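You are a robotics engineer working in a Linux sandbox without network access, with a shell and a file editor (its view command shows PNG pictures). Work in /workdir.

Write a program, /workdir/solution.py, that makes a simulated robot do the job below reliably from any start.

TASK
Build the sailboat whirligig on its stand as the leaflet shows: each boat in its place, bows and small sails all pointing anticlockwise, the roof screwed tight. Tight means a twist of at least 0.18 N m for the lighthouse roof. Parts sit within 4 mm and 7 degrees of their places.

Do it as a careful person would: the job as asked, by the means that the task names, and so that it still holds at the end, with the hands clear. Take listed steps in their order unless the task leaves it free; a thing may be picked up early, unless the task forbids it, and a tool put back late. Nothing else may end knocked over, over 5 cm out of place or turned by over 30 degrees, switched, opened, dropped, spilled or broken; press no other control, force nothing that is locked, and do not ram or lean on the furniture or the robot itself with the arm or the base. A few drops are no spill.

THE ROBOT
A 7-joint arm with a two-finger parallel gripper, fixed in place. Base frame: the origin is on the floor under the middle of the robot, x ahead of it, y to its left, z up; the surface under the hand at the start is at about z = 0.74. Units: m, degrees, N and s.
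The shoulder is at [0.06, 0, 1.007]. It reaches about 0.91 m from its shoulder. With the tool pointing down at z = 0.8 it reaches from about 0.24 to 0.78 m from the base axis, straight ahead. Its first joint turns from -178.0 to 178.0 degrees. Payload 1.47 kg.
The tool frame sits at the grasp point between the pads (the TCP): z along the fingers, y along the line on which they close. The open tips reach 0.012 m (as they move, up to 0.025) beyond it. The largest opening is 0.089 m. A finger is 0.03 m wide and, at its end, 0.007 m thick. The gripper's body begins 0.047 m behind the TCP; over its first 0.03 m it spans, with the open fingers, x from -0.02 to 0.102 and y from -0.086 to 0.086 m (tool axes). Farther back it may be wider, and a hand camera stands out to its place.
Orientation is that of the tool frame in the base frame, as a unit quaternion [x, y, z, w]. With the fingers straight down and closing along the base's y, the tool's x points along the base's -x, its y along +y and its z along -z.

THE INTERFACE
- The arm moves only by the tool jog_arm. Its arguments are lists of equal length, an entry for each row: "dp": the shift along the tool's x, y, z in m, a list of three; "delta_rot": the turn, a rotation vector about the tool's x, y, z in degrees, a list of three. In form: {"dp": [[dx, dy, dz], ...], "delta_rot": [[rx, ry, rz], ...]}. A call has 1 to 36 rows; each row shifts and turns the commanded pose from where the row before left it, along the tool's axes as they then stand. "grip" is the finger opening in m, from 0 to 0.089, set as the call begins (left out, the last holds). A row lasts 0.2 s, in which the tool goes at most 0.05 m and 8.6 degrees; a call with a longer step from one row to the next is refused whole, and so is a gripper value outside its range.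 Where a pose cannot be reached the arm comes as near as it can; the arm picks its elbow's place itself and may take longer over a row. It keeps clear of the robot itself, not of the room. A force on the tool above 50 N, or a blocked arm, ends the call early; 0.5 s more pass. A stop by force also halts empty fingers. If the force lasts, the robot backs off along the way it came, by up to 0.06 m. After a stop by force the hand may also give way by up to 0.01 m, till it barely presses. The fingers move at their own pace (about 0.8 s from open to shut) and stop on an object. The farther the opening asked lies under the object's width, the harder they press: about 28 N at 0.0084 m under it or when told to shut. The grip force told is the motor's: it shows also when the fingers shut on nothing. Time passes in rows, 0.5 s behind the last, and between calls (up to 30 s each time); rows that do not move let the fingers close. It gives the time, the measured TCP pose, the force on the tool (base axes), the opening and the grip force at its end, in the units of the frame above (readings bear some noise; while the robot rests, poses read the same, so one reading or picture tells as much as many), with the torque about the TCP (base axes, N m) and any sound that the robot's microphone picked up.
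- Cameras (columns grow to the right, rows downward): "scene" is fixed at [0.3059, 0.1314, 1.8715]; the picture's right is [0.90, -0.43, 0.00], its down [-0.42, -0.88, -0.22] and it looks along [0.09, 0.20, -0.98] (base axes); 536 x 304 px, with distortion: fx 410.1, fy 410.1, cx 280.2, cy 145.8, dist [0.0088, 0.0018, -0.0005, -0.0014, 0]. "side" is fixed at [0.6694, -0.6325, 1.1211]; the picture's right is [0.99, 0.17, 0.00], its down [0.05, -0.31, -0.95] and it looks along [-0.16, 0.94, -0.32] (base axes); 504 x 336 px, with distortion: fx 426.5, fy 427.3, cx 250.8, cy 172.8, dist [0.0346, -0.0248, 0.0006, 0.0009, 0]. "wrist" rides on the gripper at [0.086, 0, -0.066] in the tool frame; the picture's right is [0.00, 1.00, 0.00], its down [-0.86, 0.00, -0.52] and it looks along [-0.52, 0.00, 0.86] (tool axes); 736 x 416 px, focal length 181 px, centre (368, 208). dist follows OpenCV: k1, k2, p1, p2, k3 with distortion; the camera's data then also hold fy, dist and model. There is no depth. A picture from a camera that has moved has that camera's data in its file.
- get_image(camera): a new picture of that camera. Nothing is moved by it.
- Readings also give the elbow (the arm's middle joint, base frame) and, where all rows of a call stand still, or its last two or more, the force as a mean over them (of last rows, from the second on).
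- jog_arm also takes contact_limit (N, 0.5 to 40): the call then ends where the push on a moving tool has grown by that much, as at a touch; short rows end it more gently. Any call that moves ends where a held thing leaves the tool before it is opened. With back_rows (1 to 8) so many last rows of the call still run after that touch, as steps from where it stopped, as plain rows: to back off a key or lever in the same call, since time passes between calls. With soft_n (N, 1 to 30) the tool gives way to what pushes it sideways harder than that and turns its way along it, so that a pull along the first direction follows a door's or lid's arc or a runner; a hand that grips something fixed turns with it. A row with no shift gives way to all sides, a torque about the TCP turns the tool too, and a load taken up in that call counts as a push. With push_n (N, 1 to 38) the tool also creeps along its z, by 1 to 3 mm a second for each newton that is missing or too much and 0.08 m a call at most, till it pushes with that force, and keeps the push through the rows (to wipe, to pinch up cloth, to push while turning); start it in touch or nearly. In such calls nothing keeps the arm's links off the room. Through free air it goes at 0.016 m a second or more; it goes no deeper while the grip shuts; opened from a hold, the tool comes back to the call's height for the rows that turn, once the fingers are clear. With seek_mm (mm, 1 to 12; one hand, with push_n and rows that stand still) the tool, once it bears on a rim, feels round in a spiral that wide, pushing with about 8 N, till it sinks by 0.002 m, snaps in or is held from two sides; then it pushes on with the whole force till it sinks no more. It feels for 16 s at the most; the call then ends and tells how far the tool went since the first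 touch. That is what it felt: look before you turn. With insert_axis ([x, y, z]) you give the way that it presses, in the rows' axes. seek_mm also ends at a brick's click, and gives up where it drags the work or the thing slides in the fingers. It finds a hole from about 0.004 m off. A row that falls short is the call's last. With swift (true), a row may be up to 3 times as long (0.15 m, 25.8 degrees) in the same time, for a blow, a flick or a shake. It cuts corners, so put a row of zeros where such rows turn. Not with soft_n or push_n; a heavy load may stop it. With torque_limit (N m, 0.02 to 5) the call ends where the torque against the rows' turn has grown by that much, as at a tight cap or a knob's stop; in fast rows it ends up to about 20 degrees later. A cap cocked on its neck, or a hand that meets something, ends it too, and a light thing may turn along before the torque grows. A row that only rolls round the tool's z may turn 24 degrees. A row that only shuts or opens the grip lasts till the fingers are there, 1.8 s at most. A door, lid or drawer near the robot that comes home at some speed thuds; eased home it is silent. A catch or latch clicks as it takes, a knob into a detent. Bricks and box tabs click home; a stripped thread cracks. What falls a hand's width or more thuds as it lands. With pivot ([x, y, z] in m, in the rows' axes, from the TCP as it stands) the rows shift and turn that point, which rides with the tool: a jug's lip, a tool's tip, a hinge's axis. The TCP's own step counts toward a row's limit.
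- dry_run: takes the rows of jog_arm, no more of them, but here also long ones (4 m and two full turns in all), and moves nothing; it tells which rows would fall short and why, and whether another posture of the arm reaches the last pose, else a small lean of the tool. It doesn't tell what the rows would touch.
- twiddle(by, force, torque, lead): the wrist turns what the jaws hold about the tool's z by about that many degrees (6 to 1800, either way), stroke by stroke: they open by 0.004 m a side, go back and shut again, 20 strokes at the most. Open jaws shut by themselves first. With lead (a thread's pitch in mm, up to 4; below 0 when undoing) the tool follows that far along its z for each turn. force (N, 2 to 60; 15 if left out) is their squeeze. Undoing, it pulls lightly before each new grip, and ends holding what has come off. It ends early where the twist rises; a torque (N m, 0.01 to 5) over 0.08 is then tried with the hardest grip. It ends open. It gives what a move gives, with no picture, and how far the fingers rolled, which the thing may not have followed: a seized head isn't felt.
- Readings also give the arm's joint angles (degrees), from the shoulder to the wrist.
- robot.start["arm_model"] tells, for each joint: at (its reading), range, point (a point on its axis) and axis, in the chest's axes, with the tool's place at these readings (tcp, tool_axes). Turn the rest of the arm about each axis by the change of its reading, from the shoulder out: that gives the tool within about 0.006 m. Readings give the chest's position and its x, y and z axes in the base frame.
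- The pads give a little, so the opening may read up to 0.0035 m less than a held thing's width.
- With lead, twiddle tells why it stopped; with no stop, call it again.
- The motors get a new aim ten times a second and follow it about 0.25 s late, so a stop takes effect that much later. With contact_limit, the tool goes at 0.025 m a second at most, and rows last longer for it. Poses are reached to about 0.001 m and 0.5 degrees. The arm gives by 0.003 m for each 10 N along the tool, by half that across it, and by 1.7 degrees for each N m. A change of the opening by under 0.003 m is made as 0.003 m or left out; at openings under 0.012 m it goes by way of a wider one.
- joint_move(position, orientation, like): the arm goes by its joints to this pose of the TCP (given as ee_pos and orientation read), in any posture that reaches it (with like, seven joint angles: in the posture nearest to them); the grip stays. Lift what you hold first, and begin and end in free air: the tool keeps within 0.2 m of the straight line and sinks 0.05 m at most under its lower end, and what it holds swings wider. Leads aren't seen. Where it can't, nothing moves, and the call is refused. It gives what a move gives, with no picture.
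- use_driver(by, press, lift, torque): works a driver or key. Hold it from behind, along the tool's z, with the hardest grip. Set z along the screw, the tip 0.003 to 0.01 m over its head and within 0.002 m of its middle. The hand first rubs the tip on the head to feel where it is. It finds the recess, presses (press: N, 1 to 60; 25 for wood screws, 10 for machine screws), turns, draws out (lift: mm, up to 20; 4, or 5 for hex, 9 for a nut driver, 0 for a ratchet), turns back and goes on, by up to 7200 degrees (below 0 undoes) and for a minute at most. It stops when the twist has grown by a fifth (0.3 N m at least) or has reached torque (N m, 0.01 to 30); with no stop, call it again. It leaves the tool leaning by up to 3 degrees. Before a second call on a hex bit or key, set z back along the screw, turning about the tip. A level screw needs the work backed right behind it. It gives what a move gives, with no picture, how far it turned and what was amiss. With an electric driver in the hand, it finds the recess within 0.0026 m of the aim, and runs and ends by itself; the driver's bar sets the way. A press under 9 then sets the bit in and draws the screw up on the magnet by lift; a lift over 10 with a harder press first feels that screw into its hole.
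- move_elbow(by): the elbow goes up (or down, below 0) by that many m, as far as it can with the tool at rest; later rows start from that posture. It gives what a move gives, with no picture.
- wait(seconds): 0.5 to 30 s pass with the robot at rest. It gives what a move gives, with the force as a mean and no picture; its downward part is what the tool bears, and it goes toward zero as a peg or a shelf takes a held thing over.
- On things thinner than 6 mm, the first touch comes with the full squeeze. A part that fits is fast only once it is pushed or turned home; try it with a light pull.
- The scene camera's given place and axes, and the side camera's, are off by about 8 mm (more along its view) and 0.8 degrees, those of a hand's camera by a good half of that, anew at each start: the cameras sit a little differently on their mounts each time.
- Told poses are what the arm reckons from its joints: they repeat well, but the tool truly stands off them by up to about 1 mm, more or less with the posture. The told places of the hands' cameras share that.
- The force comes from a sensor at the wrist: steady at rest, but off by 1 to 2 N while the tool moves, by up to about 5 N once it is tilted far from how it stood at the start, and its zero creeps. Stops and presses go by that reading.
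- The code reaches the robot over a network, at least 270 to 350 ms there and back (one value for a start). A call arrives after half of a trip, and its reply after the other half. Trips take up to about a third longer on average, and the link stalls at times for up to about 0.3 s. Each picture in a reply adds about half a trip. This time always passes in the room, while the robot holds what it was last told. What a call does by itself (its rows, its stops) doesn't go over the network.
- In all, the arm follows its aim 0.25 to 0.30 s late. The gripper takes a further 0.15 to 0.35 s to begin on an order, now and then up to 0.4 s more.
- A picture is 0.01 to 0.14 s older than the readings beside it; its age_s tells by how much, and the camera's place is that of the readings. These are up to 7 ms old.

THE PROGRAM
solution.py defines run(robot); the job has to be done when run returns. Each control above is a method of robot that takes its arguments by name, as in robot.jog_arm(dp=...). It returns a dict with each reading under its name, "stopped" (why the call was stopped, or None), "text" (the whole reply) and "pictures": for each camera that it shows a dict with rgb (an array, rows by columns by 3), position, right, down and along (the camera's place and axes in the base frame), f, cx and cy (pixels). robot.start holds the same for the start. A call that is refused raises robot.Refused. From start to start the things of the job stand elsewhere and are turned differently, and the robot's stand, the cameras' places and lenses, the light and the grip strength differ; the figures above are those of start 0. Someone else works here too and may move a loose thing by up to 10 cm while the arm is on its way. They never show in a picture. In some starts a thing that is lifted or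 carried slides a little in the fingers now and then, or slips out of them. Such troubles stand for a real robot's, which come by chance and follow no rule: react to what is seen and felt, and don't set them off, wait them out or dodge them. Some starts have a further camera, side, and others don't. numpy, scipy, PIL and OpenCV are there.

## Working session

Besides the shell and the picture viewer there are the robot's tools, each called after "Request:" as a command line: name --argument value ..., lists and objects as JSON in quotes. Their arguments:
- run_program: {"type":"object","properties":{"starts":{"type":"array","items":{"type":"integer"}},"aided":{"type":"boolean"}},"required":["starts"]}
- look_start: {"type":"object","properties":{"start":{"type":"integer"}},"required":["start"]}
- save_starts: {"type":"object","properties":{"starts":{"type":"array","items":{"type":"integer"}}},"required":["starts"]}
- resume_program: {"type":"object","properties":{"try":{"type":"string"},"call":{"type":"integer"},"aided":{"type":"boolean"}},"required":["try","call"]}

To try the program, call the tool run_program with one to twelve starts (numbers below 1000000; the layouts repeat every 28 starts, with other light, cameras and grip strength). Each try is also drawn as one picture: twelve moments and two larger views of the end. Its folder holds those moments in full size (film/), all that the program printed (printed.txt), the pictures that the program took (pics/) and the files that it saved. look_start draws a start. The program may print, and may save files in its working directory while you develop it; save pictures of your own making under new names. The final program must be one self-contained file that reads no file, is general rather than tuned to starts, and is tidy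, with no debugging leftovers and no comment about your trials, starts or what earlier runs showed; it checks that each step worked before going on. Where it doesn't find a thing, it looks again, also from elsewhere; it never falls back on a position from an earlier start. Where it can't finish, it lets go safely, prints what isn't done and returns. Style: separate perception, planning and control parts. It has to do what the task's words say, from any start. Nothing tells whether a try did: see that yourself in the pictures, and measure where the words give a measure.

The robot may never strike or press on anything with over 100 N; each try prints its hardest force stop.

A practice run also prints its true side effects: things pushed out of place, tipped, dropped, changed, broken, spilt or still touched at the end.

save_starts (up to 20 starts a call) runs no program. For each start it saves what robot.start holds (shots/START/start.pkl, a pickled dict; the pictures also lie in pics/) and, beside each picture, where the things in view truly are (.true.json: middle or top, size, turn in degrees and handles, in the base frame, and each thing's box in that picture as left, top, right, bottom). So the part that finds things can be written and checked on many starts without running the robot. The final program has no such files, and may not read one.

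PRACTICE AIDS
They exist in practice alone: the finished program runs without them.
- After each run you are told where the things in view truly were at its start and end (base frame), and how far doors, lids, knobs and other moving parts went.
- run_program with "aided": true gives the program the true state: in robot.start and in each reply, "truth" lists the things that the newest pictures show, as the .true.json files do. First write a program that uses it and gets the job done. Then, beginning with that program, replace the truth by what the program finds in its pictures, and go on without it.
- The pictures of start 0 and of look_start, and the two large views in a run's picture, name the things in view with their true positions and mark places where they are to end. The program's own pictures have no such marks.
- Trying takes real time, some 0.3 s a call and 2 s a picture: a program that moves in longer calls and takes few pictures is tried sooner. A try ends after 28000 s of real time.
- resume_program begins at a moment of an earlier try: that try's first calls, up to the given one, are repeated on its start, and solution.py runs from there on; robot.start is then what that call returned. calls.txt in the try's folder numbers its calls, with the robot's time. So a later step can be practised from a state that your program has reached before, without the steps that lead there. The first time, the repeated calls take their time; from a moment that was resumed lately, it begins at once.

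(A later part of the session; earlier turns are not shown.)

Request:
run_program --starts '[6,7,10,13,17,18,21,24]' --aided true

```text
start 6: the program ran to its end; ended at 1775 s after 620 calls; force stops 0; side effects: none; picture: runs/022_start6/film.png
truly, at the start (base frame, m): whirligig stand middle [0.486, 0.012, 0.834], turned -167.0 degrees; brass bearing disc middle [0.328, -0.352, 0.744], turned -137.0 degrees; teal cross arm middle [0.509, 0.132, 0.756], turned 177.0 degrees; white cross arm middle [0.544, 0.228, 0.756], turned -7.0 degrees; red boat hull middle [0.37, -0.162, 0.752], turned 112.0 degrees; wooden sail middle [0.475, 0.335, 0.81], turned -62.0 degrees; blue boat hull middle [0.455, -0.378, 0.752], turned 4.0 degrees; wooden sail middle [0.537, 0.367, 0.81], turned -62.0 degrees; orange boat hull middle [0.592, -0.38, 0.752], turned 40.0 degrees; wooden sail middle [0.599, 0.4, 0.81], turned -62.0 degrees; green boat hull middle [0.563, -0.552, 0.752], turned 140.0 degrees; wooden sail middle [0.661, 0.433, 0.81], turned -62.0 degrees; white tower piece middle [0.497, -0.13, 0.762], turned 44.0 degrees; black tower piece middle [0.469, -0.442, 0.757], turned -81.0 degrees; gallery disc middle [0.475, -0.258, 0.744], turned -109.0 degrees; lantern bead middle [0.661, -0.29, 0.751], turned -92.0 degrees
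truly, at the end (base frame, m): whirligig stand middle [0.486, 0.012, 0.834], turned -167.0 degrees; brass bearing disc middle [0.486, 0.012, 0.784], turned -84.0 degrees; teal cross arm middle [0.485, 0.012, 0.804], turned -154.0 degrees; white cross arm middle [0.485, 0.012, 0.804], turned -64.0 degrees; red boat hull middle [0.59, 0.077, 0.813], turned 116.0 degrees; wooden sail middle [0.589, 0.079, 0.875], turned 116.0 degrees; blue boat hull middle [0.422, 0.117, 0.813], turned -153.0 degrees; wooden sail middle [0.552, -0.091, 0.875], turned 26.0 degrees; orange boat hull middle [0.38, -0.052, 0.813], turned -64.0 degrees; wooden sail middle [0.381, -0.054, 0.875], turned -64.0 degrees; green boat hull middle [0.549, -0.092, 0.813], turned 26.0 degrees; wooden sail middle [0.42, 0.116, 0.875], turned -154.0 degrees; white tower piece middle [0.486, 0.012, 0.828], turned 36.0 degrees; black tower piece middle [0.486, 0.012, 0.868], turned -38.0 degrees; gallery disc middle [0.486, 0.013, 0.89], turned -83.0 degrees; lantern bead middle [0.485, 0.012, 0.906], turned -67.0 degrees
 118  held True [-0.   0.1  5.5] [-0.  -0.1  0. ] free [-0.2 -0.1  0.2] [ 0.2 -0.1  0. ] 0.76 [  9 -16 -11 129  -3  67   4]
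 152 STOP jog_arm stopped in row 8: the held thing left the tool; the commanded pose is now the measured one
 152 Trouble: stopped in row 8: the held thing left the tool; the commanded pose is now the measured one.
 291  held True [-0.2  0.2  2.4] [ 0.   0.8 -0. ] free [-0.6 -0.   0.5] [ 0.1 -0.4  0. ] 0.86 [ 18 -13   5 148   1  46  -4]
 306 STOP jog_arm stopped in row 6: the held thing left the tool; the commanded pose is now the measured one
 306 Trouble: stopped in row 6: the held thing left the tool; the commanded pose is now the measured one.
 356  held True [0.1 0.  3.5] [-0.  -0.5  0. ] free [-0.5  0.   0.4] [-0.1 -0.2 -0. ] 0.90 [-23 -34  18 163  13  51  47]
 390  held True [-1.3 -1.5 -0.8] [ 0.  -1.4 -0. ] free [ 1.8 -1.1 -2.6] [ 0.8 -0.2 -0. ] 0.75 [ 16 -27  16 141 -14  67  99]
 428 Trouble: the sail didn't go onto the blue hull.

start 7: the program ran to its end; ended at 1515 s after 487 calls; force stops 0; side effects: none; picture: runs/022_start7/film.png
truly, at the start (base frame, m): whirligig stand middle [0.408, 0.275, 0.834], turned -139.0 degrees; brass bearing disc middle [0.482, 0.467, 0.744], turned 18.0 degrees; teal cross arm middle [0.319, 0.522, 0.756], turned 60.0 degrees; white cross arm middle [0.067, 0.459, 0.756], turned -50.0 degrees; red boat hull middle [0.702, 0.043, 0.752], turned -100.0 degrees; wooden sail middle [0.15, 0.541, 0.81], turned -33.0 degrees; blue boat hull middle [0.849, -0.056, 0.752], turned -64.0 degrees; wooden sail middle [0.188, 0.6, 0.81], turned -33.0 degrees; orange boat hull middle [0.304, 0.184, 0.752], turned -37.0 degrees; wooden sail middle [0.226, 0.659, 0.81], turned -33.0 degrees; green boat hull middle [0.562, 0.339, 0.752], turned 0.0 degrees; wooden sail middle [0.265, 0.717, 0.81], turned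 -33.0 degrees; white tower piece middle [0.763, 0.176, 0.762], turned 102.0 degrees; black tower piece middle [0.529, 0.166, 0.757], turned 49.0 degrees; gallery disc middle [0.558, 0.033, 0.744], turned -157.0 degrees; lantern bead middle [0.575, 0.223, 0.751], turned -135.0 degrees
truly, at the end (base frame, m): whirligig stand middle [0.408, 0.275, 0.834], turned -139.0 degrees; brass bearing disc middle [0.408, 0.276, 0.784], turned 16.0 degrees; teal cross arm middle [0.408, 0.276, 0.804], turned -1.0 degrees; white cross arm middle [0.408, 0.276, 0.804], turned -91.0 degrees; red boat hull middle [0.529, 0.284, 0.813], turned 90.0 degrees; wooden sail middle [0.286, 0.263, 0.875], turned -90.0 degrees; blue boat hull middle [0.399, 0.397, 0.813], turned 180.0 degrees; wooden sail middle [0.42, 0.153, 0.875], turned -1.0 degrees; orange boat hull middle [0.285, 0.266, 0.813], turned -90.0 degrees; wooden sail middle [0.53, 0.286, 0.875], turned 90.0 degrees; green boat hull middle [0.417, 0.153, 0.813], turned -1.0 degrees; wooden sail middle [0.397, 0.397, 0.875], turned 179.0 degrees; white tower piece middle [0.408, 0.275, 0.828], turned 153.0 degrees; black tower piece middle [0.408, 0.275, 0.868], turned 73.0 degrees; gallery disc middle [0.408, 0.276, 0.89], turned -112.0 degrees; lantern bead middle [0.408, 0.276, 0.906], turned -91.0 degrees
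 150 MOVED black tower piece [0.529 0.166 0.757] [0.52  0.087 0.757] 49.0 43.0 0

start 10: the program ran to its end; ended at 951 s after 296 calls; force stops 0; side effects: none; picture: runs/022_start10/film.png
truly, at the start (base frame, m): whirligig stand middle [0.526, 0.087, 0.834], turned -115.0 degrees; brass bearing disc middle [0.52, -0.086, 0.744], turned 153.0 degrees; teal cross arm middle [0.427, 0.228, 0.756], turned 0.0 degrees; white cross arm middle [0.432, 0.279, 0.756], turned -2.0 degrees; red boat hull middle [0.608, -0.115, 0.752], turned 76.0 degrees; wooden sail middle [0.361, 0.405, 0.81], turned -98.0 degrees; blue boat hull middle [0.339, -0.172, 0.752], turned -23.0 degrees; wooden sail middle [0.431, 0.395, 0.81], turned -98.0 degrees; orange boat hull middle [0.354, 0.065, 0.752], turned 71.0 degrees; wooden sail middle [0.5, 0.385, 0.81], turned -98.0 degrees; green boat hull middle [0.683, -0.306, 0.752], turned 5.0 degrees; wooden sail middle [0.569, 0.374, 0.81], turned -98.0 degrees; white tower piece middle [0.521, -0.215, 0.762], turned 163.0 degrees; black tower piece middle [0.532, -0.29, 0.757], turned 165.0 degrees; gallery disc middle [0.429, -0.077, 0.744], turned 59.0 degrees; lantern bead middle [0.663, -0.382, 0.751], turned 129.0 degrees
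truly, at the end (base frame, m): whirligig stand middle [0.526, 0.087, 0.834], turned -115.0 degrees; brass bearing disc middle [0.525, 0.088, 0.784], turned 177.0 degrees; teal cross arm middle [0.526, 0.087, 0.804], turned 35.0 degrees; white cross arm middle [0.526, 0.087, 0.804], turned -55.0 degrees; red boat hull middle [0.62, 0.167, 0.813], turned 125.0 degrees; wooden sail middle [0.361, 0.405, 0.81], turned -98.0 degrees; blue boat hull middle [0.448, 0.18, 0.813], turned -145.0 degrees; wooden sail middle [0.431, 0.395, 0.81], turned -98.0 degrees; orange boat hull middle [0.354, 0.065, 0.752], turned 71.0 degrees; wooden sail middle [0.5, 0.385, 0.81], turned -98.0 degrees; green boat hull middle [0.683, -0.306, 0.752], turned 5.0 degrees; wooden sail middle [0.569, 0.374, 0.81], turned -98.0 degrees; white tower piece middle [0.525, 0.088, 0.828], turned -165.0 degrees; black tower piece middle [0.526, 0.087, 0.868], turned -160.0 degrees; gallery disc middle [0.526, 0.087, 0.89], turned 88.0 degrees; lantern bead middle [0.526, 0.088, 0.906], turned 165.0 degrees
  44 STOP jog_arm stopped in row 6: the held thing left the tool; the commanded pose is now the measured one
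  44 Trouble: stopped in row 6: the held thing left the tool; the commanded pose is now the measured one.
 285 Trouble: there is no clear way for the hand.
 287 Trouble: there is no clear way for the hand.
 289 Trouble: there is no clear way for the hand.
 291 Trouble: there is no clear way for the hand.
 293 Trouble: there is no clear way for the hand.
 296 Not done: blue hull on the white arm.
 296 Not done: orange hull on the teal arm.
 296 Not done: green hull on the white arm.
 296 Not done: sail on the red hull.
 296 Not done: sail on the blue hull.
 296 Not done: sail on the orange hull.
 296 Not done: sail on the green hull.

start 13: the program ran to its end; ended at 617 s after 229 calls; force stops 0; side effects: none; picture: runs/022_start13/film.png
truly, at the start (base frame, m): whirligig stand middle [0.635, 0.096, 0.834], turned 21.0 degrees; brass bearing disc middle [0.703, -0.424, 0.744], turned 71.0 degrees; teal cross arm middle [0.498, 0.052, 0.756], turned 93.0 degrees; white cross arm middle [0.515, 0.269, 0.756], turned -2.0 degrees; red boat hull middle [0.365, -0.315, 0.752], turned 87.0 degrees; wooden sail middle [0.452, 0.377, 0.81], turned -70.0 degrees; blue boat hull middle [0.3, -0.377, 0.752], turned -88.0 degrees; wooden sail middle [0.517, 0.401, 0.81], turned -70.0 degrees; orange boat hull middle [0.325, 0.056, 0.752], turned 13.0 degrees; wooden sail middle [0.583, 0.426, 0.81], turned -70.0 degrees; green boat hull middle [0.458, -0.408, 0.752], turned -83.0 degrees; wooden sail middle [0.648, 0.45, 0.81], turned -70.0 degrees; white tower piece middle [0.38, -0.195, 0.762], turned 0.0 degrees; black tower piece middle [0.674, -0.233, 0.757], turned -157.0 degrees; gallery disc middle [0.599, -0.116, 0.744], turned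 -28.0 degrees; lantern bead middle [0.459, -0.164, 0.751], turned 30.0 degrees
truly, at the end (base frame, m): whirligig stand middle [0.635, 0.096, 0.834], turned 21.0 degrees; brass bearing disc middle [0.635, 0.096, 0.784], turned 116.0 degrees; teal cross arm middle [0.635, 0.096, 0.804], turned 45.0 degrees; white cross arm middle [0.635, 0.095, 0.804], turned -44.0 degrees; red boat hull middle [0.365, -0.315, 0.752], turned 87.0 degrees; wooden sail middle [0.452, 0.377, 0.81], turned -70.0 degrees; blue boat hull middle [0.3, -0.377, 0.752], turned -88.0 degrees; wooden sail middle [0.517, 0.401, 0.81], turned -70.0 degrees; orange boat hull middle [0.325, 0.056, 0.752], turned 13.0 degrees; wooden sail middle [0.583, 0.426, 0.81], turned -70.0 degrees; green boat hull middle [0.458, -0.408, 0.752], turned -83.0 degrees; wooden sail middle [0.648, 0.45, 0.81], turned -70.0 degrees; white tower piece middle [0.635, 0.096, 0.828], turned 56.0 degrees; black tower piece middle [0.635, 0.096, 0.868], turned -128.0 degrees; gallery disc middle [0.635, 0.096, 0.89], turned 3.0 degrees; lantern bead middle [0.635, 0.096, 0.906], turned 35.0 degrees
 171 MOVED lantern bead [ 0.459 -0.164  0.751] [ 0.459 -0.088  0.751] 30.0 5.0 0
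 219 Trouble: the hand didn't get to where it was sent.
 221 Trouble: the hand didn't get to where it was sent.
 223 Trouble: the hand didn't get to where it was sent.
 225 Trouble: the hand didn't get to where it was sent.
 227 Trouble: the hand didn't get to where it was sent.
 229 Not done: red hull on the teal arm.
 229 Not done: blue hull on the white arm.
 229 Not done: orange hull on the teal arm.
 229 Not done: green hull on the white arm.
 229 Not done: sail on the red hull.
 229 Not done: sail on the blue hull.
 229 Not done: sail on the orange hull.
 229 Not done: sail on the green hull.
 229 Not done: screwing the roof tight.

start 17: the program did not end by itself; ended at 481 s after 189 calls; force stops 0; side effects: none; picture: runs/022_start17/film.png
truly, at the start (base frame, m): whirligig stand middle [0.504, 0.057, 0.834], turned -90.0 degrees; brass bearing disc middle [0.553, -0.131, 0.744], turned -79.0 degrees; teal cross arm middle [0.547, 0.269, 0.756], turned -3.0 degrees; white cross arm middle [0.503, 0.342, 0.756], turned 4.0 degrees; red boat hull middle [0.377, 0.116, 0.752], turned 68.0 degrees; wooden sail middle [0.448, 0.448, 0.81], turned -83.0 degrees; blue boat hull middle [0.399, -0.374, 0.752], turned 66.0 degrees; wooden sail middle [0.517, 0.457, 0.81], turned -83.0 degrees; orange boat hull middle [0.613, 0.1, 0.752], turned 97.0 degrees; wooden sail middle [0.587, 0.466, 0.81], turned -83.0 degrees; green boat hull middle [0.509, -0.24, 0.752], turned 28.0 degrees; wooden sail middle [0.656, 0.475, 0.81], turned -83.0 degrees; white tower piece middle [0.693, -0.17, 0.762], turned -13.0 degrees; black tower piece middle [0.497, -0.387, 0.757], turned 111.0 degrees; gallery disc middle [0.666, -0.071, 0.744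], turned 54.0 degrees; lantern bead middle [0.393, 0.006, 0.751], turned 91.0 degrees
truly, at the end (base frame, m): whirligig stand middle [0.504, 0.057, 0.834], turned -90.0 degrees; brass bearing disc middle [0.504, 0.057, 0.784], turned -67.0 degrees; teal cross arm middle [0.504, 0.057, 0.804], turned -13.0 degrees; white cross arm middle [0.503, 0.057, 0.804], turned 77.0 degrees; red boat hull middle [0.336, 0.232, 0.752], turned 56.0 degrees; wooden sail middle [0.448, 0.448, 0.81], turned -83.0 degrees; blue boat hull middle [0.399, -0.374, 0.752], turned 66.0 degrees; wooden sail middle [0.517, 0.457, 0.81], turned -83.0 degrees; orange boat hull middle [0.623, -0.204, 0.752], turned -35.0 degrees; wooden sail middle [0.587, 0.466, 0.81], turned -83.0 degrees; green boat hull middle [0.509, -0.24, 0.752], turned 28.0 degrees; wooden sail middle [0.656, 0.475, 0.81], turned -83.0 degrees; white tower piece middle [0.503, 0.057, 0.828], turned 7.0 degrees; black tower piece middle [0.483, -0.424, 0.76], turned 164.0 degrees; gallery disc middle [0.666, -0.071, 0.744], turned 54.0 degrees; lantern bead middle [0.393, 0.006, 0.751], turned 91.0 degrees
  40 MOVED brass bearing disc [ 0.553 -0.131  0.744] [ 0.525 -0.062  0.744] -79.0 -83.0 0
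 160 STOP jog_arm stopped in row 5: the held thing left the tool; the commanded pose is now the measured one
 160 Trouble: stopped in row 5: the held thing left the tool; the commanded pose is now the measured one.

start 18: the program ran to its end; ended at 1624 s after 577 calls; force stops 0; side effects: none; picture: runs/022_start18/film.png
truly, at the start (base frame, m): whirligig stand middle [0.513, 0.431, 0.834], turned 138.0 degrees; brass bearing disc middle [0.66, 0.217, 0.744], turned 60.0 degrees; teal cross arm middle [0.258, 0.448, 0.756], turned 16.0 degrees; white cross arm middle [0.35, 0.631, 0.756], turned -45.0 degrees; red boat hull middle [0.623, -0.049, 0.752], turned -57.0 degrees; wooden sail middle [0.01, 0.543, 0.81], turned -70.0 degrees; blue boat hull middle [0.756, 0.073, 0.752], turned 26.0 degrees; wooden sail middle [0.076, 0.567, 0.81], turned -70.0 degrees; orange boat hull middle [0.378, 0.318, 0.752], turned -93.0 degrees; wooden sail middle [0.142, 0.591, 0.81], turned -70.0 degrees; green boat hull middle [0.565, 0.122, 0.752], turned 51.0 degrees; wooden sail middle [0.208, 0.615, 0.81], turned -70.0 degrees; white tower piece middle [0.729, 0.311, 0.762], turned -120.0 degrees; black tower piece middle [0.595, 0.266, 0.757], turned 35.0 degrees; gallery disc middle [0.478, 0.239, 0.744], turned 117.0 degrees; lantern bead middle [0.795, 0.205, 0.751], turned 168.0 degrees
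truly, at the end (base frame, m): whirligig stand middle [0.468, 0.381, 0.834], turned 139.0 degrees; brass bearing disc middle [0.468, 0.381, 0.784], turned 90.0 degrees; teal cross arm middle [0.467, 0.381, 0.804], turned -2.0 degrees; white cross arm middle [0.467, 0.381, 0.804], turned -92.0 degrees; red boat hull middle [0.59, 0.388, 0.813], turned 88.0 degrees; wooden sail middle [0.458, 0.502, 0.875], turned 178.0 degrees; blue boat hull middle [0.46, 0.502, 0.813], turned 178.0 degrees; wooden sail middle [0.59, 0.39, 0.875], turned 87.0 degrees; orange boat hull middle [0.346, 0.374, 0.813], turned -92.0 degrees; wooden sail middle [0.346, 0.372, 0.875], turned -92.0 degrees; green boat hull middle [0.475, 0.259, 0.813], turned -3.0 degrees; wooden sail middle [0.477, 0.258, 0.875], turned -3.0 degrees; white tower piece middle [0.468, 0.38, 0.828], turned -100.0 degrees; black tower piece middle [0.468, 0.381, 0.868], turned 48.0 degrees; gallery disc middle [0.468, 0.38, 0.89], turned 113.0 degrees; lantern bead middle [0.468, 0.38, 0.906], turned -164.0 degrees
  29 MOVED whirligig stand [0.513 0.431 0.834] [0.468 0.381 0.834] 138.0 139.0 0
 509 Trouble: the sail didn't go onto the orange hull.

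start 21: the program ran to its end; ended at 1397 s after 455 calls; force stops 0; side effects: none; picture: runs/022_start21/film.png
truly, at the start (base frame, m): whirligig stand middle [0.38, 0.442, 0.834], turned 125.0 degrees; brass bearing disc middle [0.82, 0.322, 0.744], turned -152.0 degrees; teal cross arm middle [0.241, 0.763, 0.756], turned 132.0 degrees; white cross arm middle [0.283, 0.312, 0.756], turned -31.0 degrees; red boat hull middle [0.407, 0.087, 0.752], turned -152.0 degrees; wooden sail middle [0.065, 0.491, 0.81], turned -63.0 degrees; blue boat hull middle [0.512, -0.011, 0.752], turned -11.0 degrees; wooden sail middle [0.127, 0.522, 0.81], turned -63.0 degrees; orange boat hull middle [0.475, 0.312, 0.752], turned 23.0 degrees; wooden sail middle [0.19, 0.554, 0.81], turned -63.0 degrees; green boat hull middle [0.577, 0.119, 0.752], turned 169.0 degrees; wooden sail middle [0.252, 0.586, 0.81], turned -63.0 degrees; white tower piece middle [0.71, 0.153, 0.762], turned 29.0 degrees; black tower piece middle [0.61, 0.41, 0.757], turned -82.0 degrees; gallery disc middle [0.686, 0.344, 0.744], turned 175.0 degrees; lantern bead middle [0.547, 0.236, 0.751], turned -99.0 degrees
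truly, at the end (base frame, m): whirligig stand middle [0.38, 0.442, 0.834], turned 125.0 degrees; brass bearing disc middle [0.38, 0.442, 0.784], turned -123.0 degrees; teal cross arm middle [0.38, 0.442, 0.804], turned 84.0 degrees; white cross arm middle [0.38, 0.442, 0.804], turned -6.0 degrees; red boat hull middle [0.383, 0.565, 0.813], turned 173.0 degrees; wooden sail middle [0.258, 0.441, 0.875], turned -96.0 degrees; blue boat hull middle [0.258, 0.443, 0.813], turned -96.0 degrees; wooden sail middle [0.38, 0.565, 0.875], turned 173.0 degrees; orange boat hull middle [0.379, 0.319, 0.813], turned -7.0 degrees; wooden sail middle [0.381, 0.319, 0.875], turned -7.0 degrees; green boat hull middle [0.502, 0.441, 0.813], turned 84.0 degrees; wooden sail middle [0.503, 0.443, 0.875], turned 84.0 degrees; white tower piece middle [0.38, 0.442, 0.828], turned 62.0 degrees; black tower piece middle [0.38, 0.441, 0.868], turned -59.0 degrees; gallery disc middle [0.381, 0.442, 0.89], turned -162.0 degrees; lantern bead middle [0.38, 0.442, 0.906], turned -55.0 degrees
 242 MOVED lantern bead [0.547 0.236 0.751] [0.608 0.204 0.751] -99.0 -94.0 0

start 24: the program ran to its end; ended at 895 s after 305 calls; force stops 0; side effects: none; picture: runs/022_start24/film.png
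truly, at the start (base frame, m): whirligig stand middle [0.386, -0.047, 0.834], turned -24.0 degrees; brass bearing disc middle [0.522, -0.344, 0.744], turned 49.0 degrees; teal cross arm middle [0.698, 0.008, 0.756], turned 83.0 degrees; white cross arm middle [0.485, 0.144, 0.756], turned -163.0 degrees; red boat hull middle [0.331, -0.222, 0.752], turned -41.0 degrees; wooden sail middle [0.344, 0.28, 0.81], turned -91.0 degrees; blue boat hull middle [0.397, -0.485, 0.752], turned 72.0 degrees; wooden sail middle [0.414, 0.279, 0.81], turned -91.0 degrees; orange boat hull middle [0.431, -0.311, 0.752], turned -95.0 degrees; wooden sail middle [0.484, 0.277, 0.81], turned -91.0 degrees; green boat hull middle [0.712, -0.376, 0.752], turned 73.0 degrees; wooden sail middle [0.554, 0.276, 0.81], turned -91.0 degrees; white tower piece middle [0.557, -0.177, 0.762], turned 135.0 degrees; black tower piece middle [0.692, -0.206, 0.757], turned 126.0 degrees; gallery disc middle [0.305, -0.49, 0.744], turned 32.0 degrees; lantern bead middle [0.687, -0.479, 0.751], turned -45.0 degrees
truly, at the end (base frame, m): whirligig stand middle [0.386, -0.047, 0.834], turned -24.0 degrees; brass bearing disc middle [0.386, -0.047, 0.784], turned 60.0 degrees; teal cross arm middle [0.386, -0.047, 0.804], turned 21.0 degrees; white cross arm middle [0.386, -0.047, 0.804], turned 111.0 degrees; red boat hull middle [0.331, -0.222, 0.752], turned -41.0 degrees; wooden sail middle [0.344, 0.28, 0.81], turned -91.0 degrees; blue boat hull middle [0.397, -0.485, 0.752], turned 72.0 degrees; wooden sail middle [0.414, 0.279, 0.81], turned -91.0 degrees; orange boat hull middle [0.431, -0.311, 0.752], turned -95.0 degrees; wooden sail middle [0.484, 0.277, 0.81], turned -91.0 degrees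; green boat hull middle [0.712, -0.376, 0.752], turned 73.0 degrees; wooden sail middle [0.554, 0.276, 0.81], turned -91.0 degrees; white tower piece middle [0.386, -0.047, 0.828], turned 138.0 degrees; black tower piece middle [0.386, -0.048, 0.868], turned 132.0 degrees; gallery disc middle [0.386, -0.047, 0.89], turned 84.0 degrees; lantern bead middle [0.386, -0.047, 0.906], turned -21.0 degrees
 100 STOP jog_arm stopped in row 7: the held thing left the tool; the commanded pose is now the measured one
 100 Trouble: stopped in row 7: the held thing left the tool; the commanded pose is now the measured one.
 216 STOP jog_arm stopped in row 5: the held thing left the tool; the commanded pose is now the measured one
 216 Trouble: stopped in row 5: the held thing left the tool; the commanded pose is now the measured one.
 294 Trouble: the hand didn't get to where it was sent.
 297 Trouble: the hand didn't get to where it was sent.
 299 Trouble: the hand didn't get to where it was sent.
 301 Trouble: the hand didn't get to where it was sent.
 303 Trouble: the hand didn't get to where it was sent.
 305 Not done: red hull on the teal arm.
 305 Not done: blue hull on the white arm.
 305 Not done: orange hull on the teal arm.
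 305 Not done: green hull on the white arm.
 305 Not done: sail on the red hull.
 305 Not done: sail on the blue hull.
 305 Not done: sail on the orange hull.
 305 Not done: sail on the green hull.
 305 Not done: screwing the roof tight.
```

```bash
cd /workdir; ls runs/022_start17; tail -5 runs/022_start17/printed.txt | cut -c1-300; tail -6 runs/022_start17/trace.txt | cut -c1-200; tail -3 runs/022_start17/calls.txt | cut -c1-200; echo; grep -h END runs/022*/trace.txt; echo; sed -n '/^ 20[0-9]/,$p' runs/022_start13/trace.txt | head -24 | cut -c1-200; echo; sed -n '/^ 28[0-9]/,$p' runs/022_start24/trace.txt | head -14 | cut -c1-200; echo; sed -n '/^ 2[78][0-9]/,$p' runs/022_start10/trace.txt | head -14 | cut -c1-200
```

```text
calls.txt
film
film.png
pics
printed.txt
solution.py
trace.txt
  40 MOVED brass bearing disc [ 0.553 -0.131  0.744] [ 0.525 -0.062  0.744] -79.0 -83.0 0
 160 STOP jog_arm stopped in row 5: the held thing left the tool; the commanded pose is now the measured one
 160 Trouble: stopped in row 5: the held thing left the tool; the commanded pose is now the measured one.
 165  429.1   . joint_move None [-49 -30  -1 129  -1  56   0] 0.0272 [0.33, -0.3219, 1.12]
 178  455.8   . move_elbow None [ 59  24  34  79 -18  55   9] 0.088 [0.1183, 0.6777, 1.0801]
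 189  480.8  mounted sail 0.1 yaw -12.6
 189  480.8  mounted sail 0.4 yaw -12.6
 189  480.8  mounted sail 0.1 yaw -12.6
 189  480.8  mounted sail -0.6 yaw -12.6
187 476.2 s get_image
188 480.8 s jog_arm
189 481.2 s get_image

 296  951.1 END cpu 161 real 1047
 229  616.4 END cpu 110 real 748
 577 1624.3 END cpu 233 real 1536
 455 1396.6 END cpu 275 real 1444
 305  894.9 END cpu 161 real 909
 620 1774.8 END cpu 234 real 1670
 487 1514.8 END cpu 248 real 1499

 200  530.9  sight stand True [ 0.1 -0.  -0. ] [ 0.   0.  -0.1] 0.91 0.69
 200  530.9  closely stand [-0.2  0.   0. ] [0. 0. 0.] 0.91
 200  530.9  held True [-0.3  0.   0. ] [0. 0. 0.] free [-0.5  0.   0.4] [ 0.4 -0.4 -0. ] 0.84 [  6  16   0  94   0  69 -10]
 210  554.0  down taps 5 [ 4.6  5.4  5.5  4.8 -0.3] F [-0.4, -0.3, 0.6]
 210  554.0  let go [-0.8 -0.7 -0.3] F [-0.4, -0.3, 0.6]
 214  560.6  sight stand True [-0.1  0.1  0. ] [0. 0. 0.] 0.90 0.67
 214  560.6  mounted roof -0.1 yaw 45.7
 218  594.0   . twiddle None [ 30  25 -26  90  12  68 173] 0.0599 [0.6346, 0.0958, 0.9467]
 219  597.1   ! ['out of reach, approached as far as the arm can: row 5 (row 5: joint 7 at its end (1 is at the shoulder); short by 0.0 m and 5.0 degrees)']
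 219  597.1 Trouble: the hand didn't get to where it was sent.
 220  599.3   . wait None [  59   80 -108   85   81  108  175] 0.0599 [0.6344, 0.0945, 0.947]
 221  602.0   ! ['out of reach, approached as far as the arm can: row 3 (row 3: joint 7 at its end (1 is at the shoulder); short by 0.009 m and 0.0 degrees)']
 221  602.0 Trouble: the hand didn't get to where it was sent.
 222  604.1   . wait None [  54   84 -119   81   89  119  175] 0.0599 [0.6333, 0.0966, 0.9827]
 223  605.4   ! ['out of reach, approached as far as the arm can: row 1 (row 1: joint 7 at its end (1 is at the shoulder); short by 0.014 m and 0.0 degrees)']
 223  605.4 Trouble: the hand didn't get to where it was sent.
 224  607.5   . wait None [  54   84 -119   81   89  119  175] 0.0599 [0.6327, 0.0973, 0.9837]
 225  609.3   ! ['out of reach, approached as far as the arm can: row 3 (row 3: joint 7 at its end (1 is at the shoulder); short by 0.012 m and 1.0 degrees)']
 225  609.3 Trouble: the hand didn't get to where it was sent.
 226  611.4   . wait None [  53   81 -118   77   86  119  176] 0.0599 [0.632, 0.0983, 1.0024]
 227  613.0   ! ['out of reach, approached as far as the arm can: row 2 (row 2: joint 7 at its end (1 is at the shoulder); short by 0.011 m and 0.0 degrees)']
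 227  613.0 Trouble: the hand didn't get to where it was sent.
 228  615.0   . wait None [  52   81 -120   76   87  122  175] 0.0599 [0.6311, 0.0986, 1.0109]
 229  616.4   ! ['out of reach, approached as far as the arm can: row 1 (row 1: joint 7 at its end (1 is at the shoulder); short by 0.005 m and 0.0 degrees)']

 280  817.7  seize roof True off [-0.1  0.2 -0.5] [-0.4 -0.1  0. ] bias [-1.8 -0.1  1.1] [-0.2 -2.3 -0. ] w 0.04 tilt 0 [-45  49  -5  79   5  52  -6]
 283  826.4  sight stand True [ 0.2 -0.   0. ] [ 0.  0. -0.] 0.76 0.73
 283  826.4  closely stand [ 0.5 -0.3  0. ] [0. 0. 0.] 0.91
 283  826.4  held True [-0.1 -0.2  0. ] [0. 0. 0.] free [-0.1 -0.4  0.7] [0.6 1.4 0. ] 0.75 [-23 -34   7 146   4  68 -10]
 285  833.8  down taps 1 [-0.3] F [0.3, 0.2, -0.8]
 285  833.8  let go [ 0.7 -0.3 -0.3] F [0.3, 0.2, -0.8]
 289  840.8  sight stand True [-0.1  0.1  0. ] [ 0.  0. -0.] 0.85 0.74
 289  840.8  mounted roof -0.2 yaw 21.4
 293  870.5   . twiddle None [-55 -36  41 144  25  66 158] 0.0601 [0.3865, -0.0471, 0.9471]
 294  873.6   ! ['out of reach, approached as far as the arm can: row 9 (row 9: joint 2, 7 at its end (1 is at the shoulder); short by 0.001 m and 5.0 degrees)']
 294  873.6 Trouble: the hand didn't get to where it was sent.
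 295  875.6   . wait None [-126 -116   42  136   74  141  175] 0.0601 [0.3862, -0.0473, 0.9475]
 297  881.0   ! ["out of reach, approached as far as the arm can: row 8 (row 8: the arm would meet the robot's body; short by 0.003 m and 4.0 degrees)"]
 297  881.0 Trouble: the hand didn't get to where it was sent.

 270  848.9  seize blue hull True off [ 0.9 -0.1 -0.7] [ 0.1 -0.   0.3] bias [-0.1 -0.2  0.1] [ 0.4 -0.   0. ] w 0.036 tilt 20 [-20   7 -11 143  -2  50  -6]
 273  860.5    true held blue boat hull [-0.2  0.1 -0.2] 0
 273  860.5  sight stand True [-0.  -0.1  0. ] [ 0.   0.  -0.1] 0.36 0.52
 273  860.5  closely white arm [ 0.1 -0.2  0. ] [0. 0. 0.] 0.87
 273  860.5  held True [ 0.1 -0.   0. ] [0. 0. 0.] free [-1.   0.   1.2] [-0.1 -0.4  0. ] 0.85 [-17  -8  37 140  21  29 149]
 283  882.8  down taps 5 [13.6 14.4 15.  14.2  0.1] F [-1.1, 0.8, 1.2]
 283  882.8  let go [ 0.2 -0.7  0.1] [-0.1  0.  -0. ] F [-1.1, 0.8, 1.2]
 285  886.7 Trouble: there is no clear way for the hand.
 286  903.5   . wait None [-13  -9  40 149  25  20 150] 0.0459 [0.4573, 0.1871, 0.8718]
 287  906.0 Trouble: there is no clear way for the hand.
 288  915.3   . wait None [-12 -18  37 145  27  33 149] 0.0459 [0.4574, 0.1872, 0.9321]
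 289  917.8 Trouble: there is no clear way for the hand.
 290  924.5   . wait None [-12 -24  34 139  26  45 150] 0.0459 [0.4572, 0.1874, 0.9919]
 291  927.5 Trouble: there is no clear way for the hand.
```

```bash
cd /workdir && ls runs/022_start17/pics | head -6; ls runs/022_start17/pics | wc -l; cat runs/022_start17/pics/001_wrist.json 2>/dev/null | head -c 500; echo; free -m; ls -la --time-style=full-iso runs/022_start17 runs/022_start6 | cut -c1-100; grep -n "screw" -A14 src_v1/50_arm.py | head -30
```

```text
000_scene.json
000_scene.png
000_side.json
000_side.png
000_wrist.json
000_wrist.png
122

               total        used        free      shared  buff/cache   available
Mem:            3984         351        3602          13         255        3633
Swap:              0           0           0
runs/022_start17:
total 1856
drwxr-xr-x  4 agent agent    4096 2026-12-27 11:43:47.283553968 +0000 .
drwxr-xr-x 42 agent agent    4096 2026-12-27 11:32:33.387584232 +0000 ..
-rw-r--r--  1 agent agent    3768 1970-01-01 00:00:00.000000000 +0000 calls.txt
drwxr-xr-x  2 agent agent    4096 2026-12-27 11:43:47.231553970 +0000 film
-rw-r--r--  1 agent agent 1757320 1970-01-01 00:00:00.000000000 +0000 film.png
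drwxr-xr-x  2 agent agent    4096 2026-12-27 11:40:28.903091815 +0000 pics
-rw-r--r--  1 agent agent     305 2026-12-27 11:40:00.919564134 +0000 printed.txt
-rw-r--r--  1 agent agent  103097 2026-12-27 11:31:56.410794661 +0000 solution.py
-rw-r--r--  1 agent agent    6151 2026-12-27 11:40:59.623561497 +0000 trace.txt

runs/022_start6:
total 2728
drwxr-xr-x  4 agent agent    4096 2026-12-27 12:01:01.271507533 +0000 .
drwxr-xr-x 42 agent agent    4096 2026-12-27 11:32:33.387584232 +0000 ..
-rw-r--r--  1 agent agent   12874 1970-01-01 00:00:00.000000000 +0000 calls.txt
drwxr-xr-x  2 agent agent    4096 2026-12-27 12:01:01.175507537 +0000 film
-rw-r--r--  1 agent agent 1712826 1970-01-01 00:00:00.000000000 +0000 film.png
-rw-r--r--  1 agent agent  897856 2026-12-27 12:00:25.139509155 +0000 log.pkl
drwxr-xr-x  2 agent agent   12288 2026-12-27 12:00:11.315509776 +0000 pics
-rw-r--r--  1 agent agent     976 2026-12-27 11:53:33.807527628 +0000 printed.txt
-rw-r--r--  1 agent agent  103097 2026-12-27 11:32:32.776432301 +0000 solution.py
-rw-r--r--  1 agent agent   20787 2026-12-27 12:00:25.143509155 +0000 trace.txt
96:    def screw(self, torque):
97-        """Turns what is between the jaws by one turn at most; tells whether it got tight."""
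98-        stopped = self._read(self.robot.twiddle(by=360, force=25, torque=torque, lead=1.25))
99-        return "torque asked" in (stopped or "")
```

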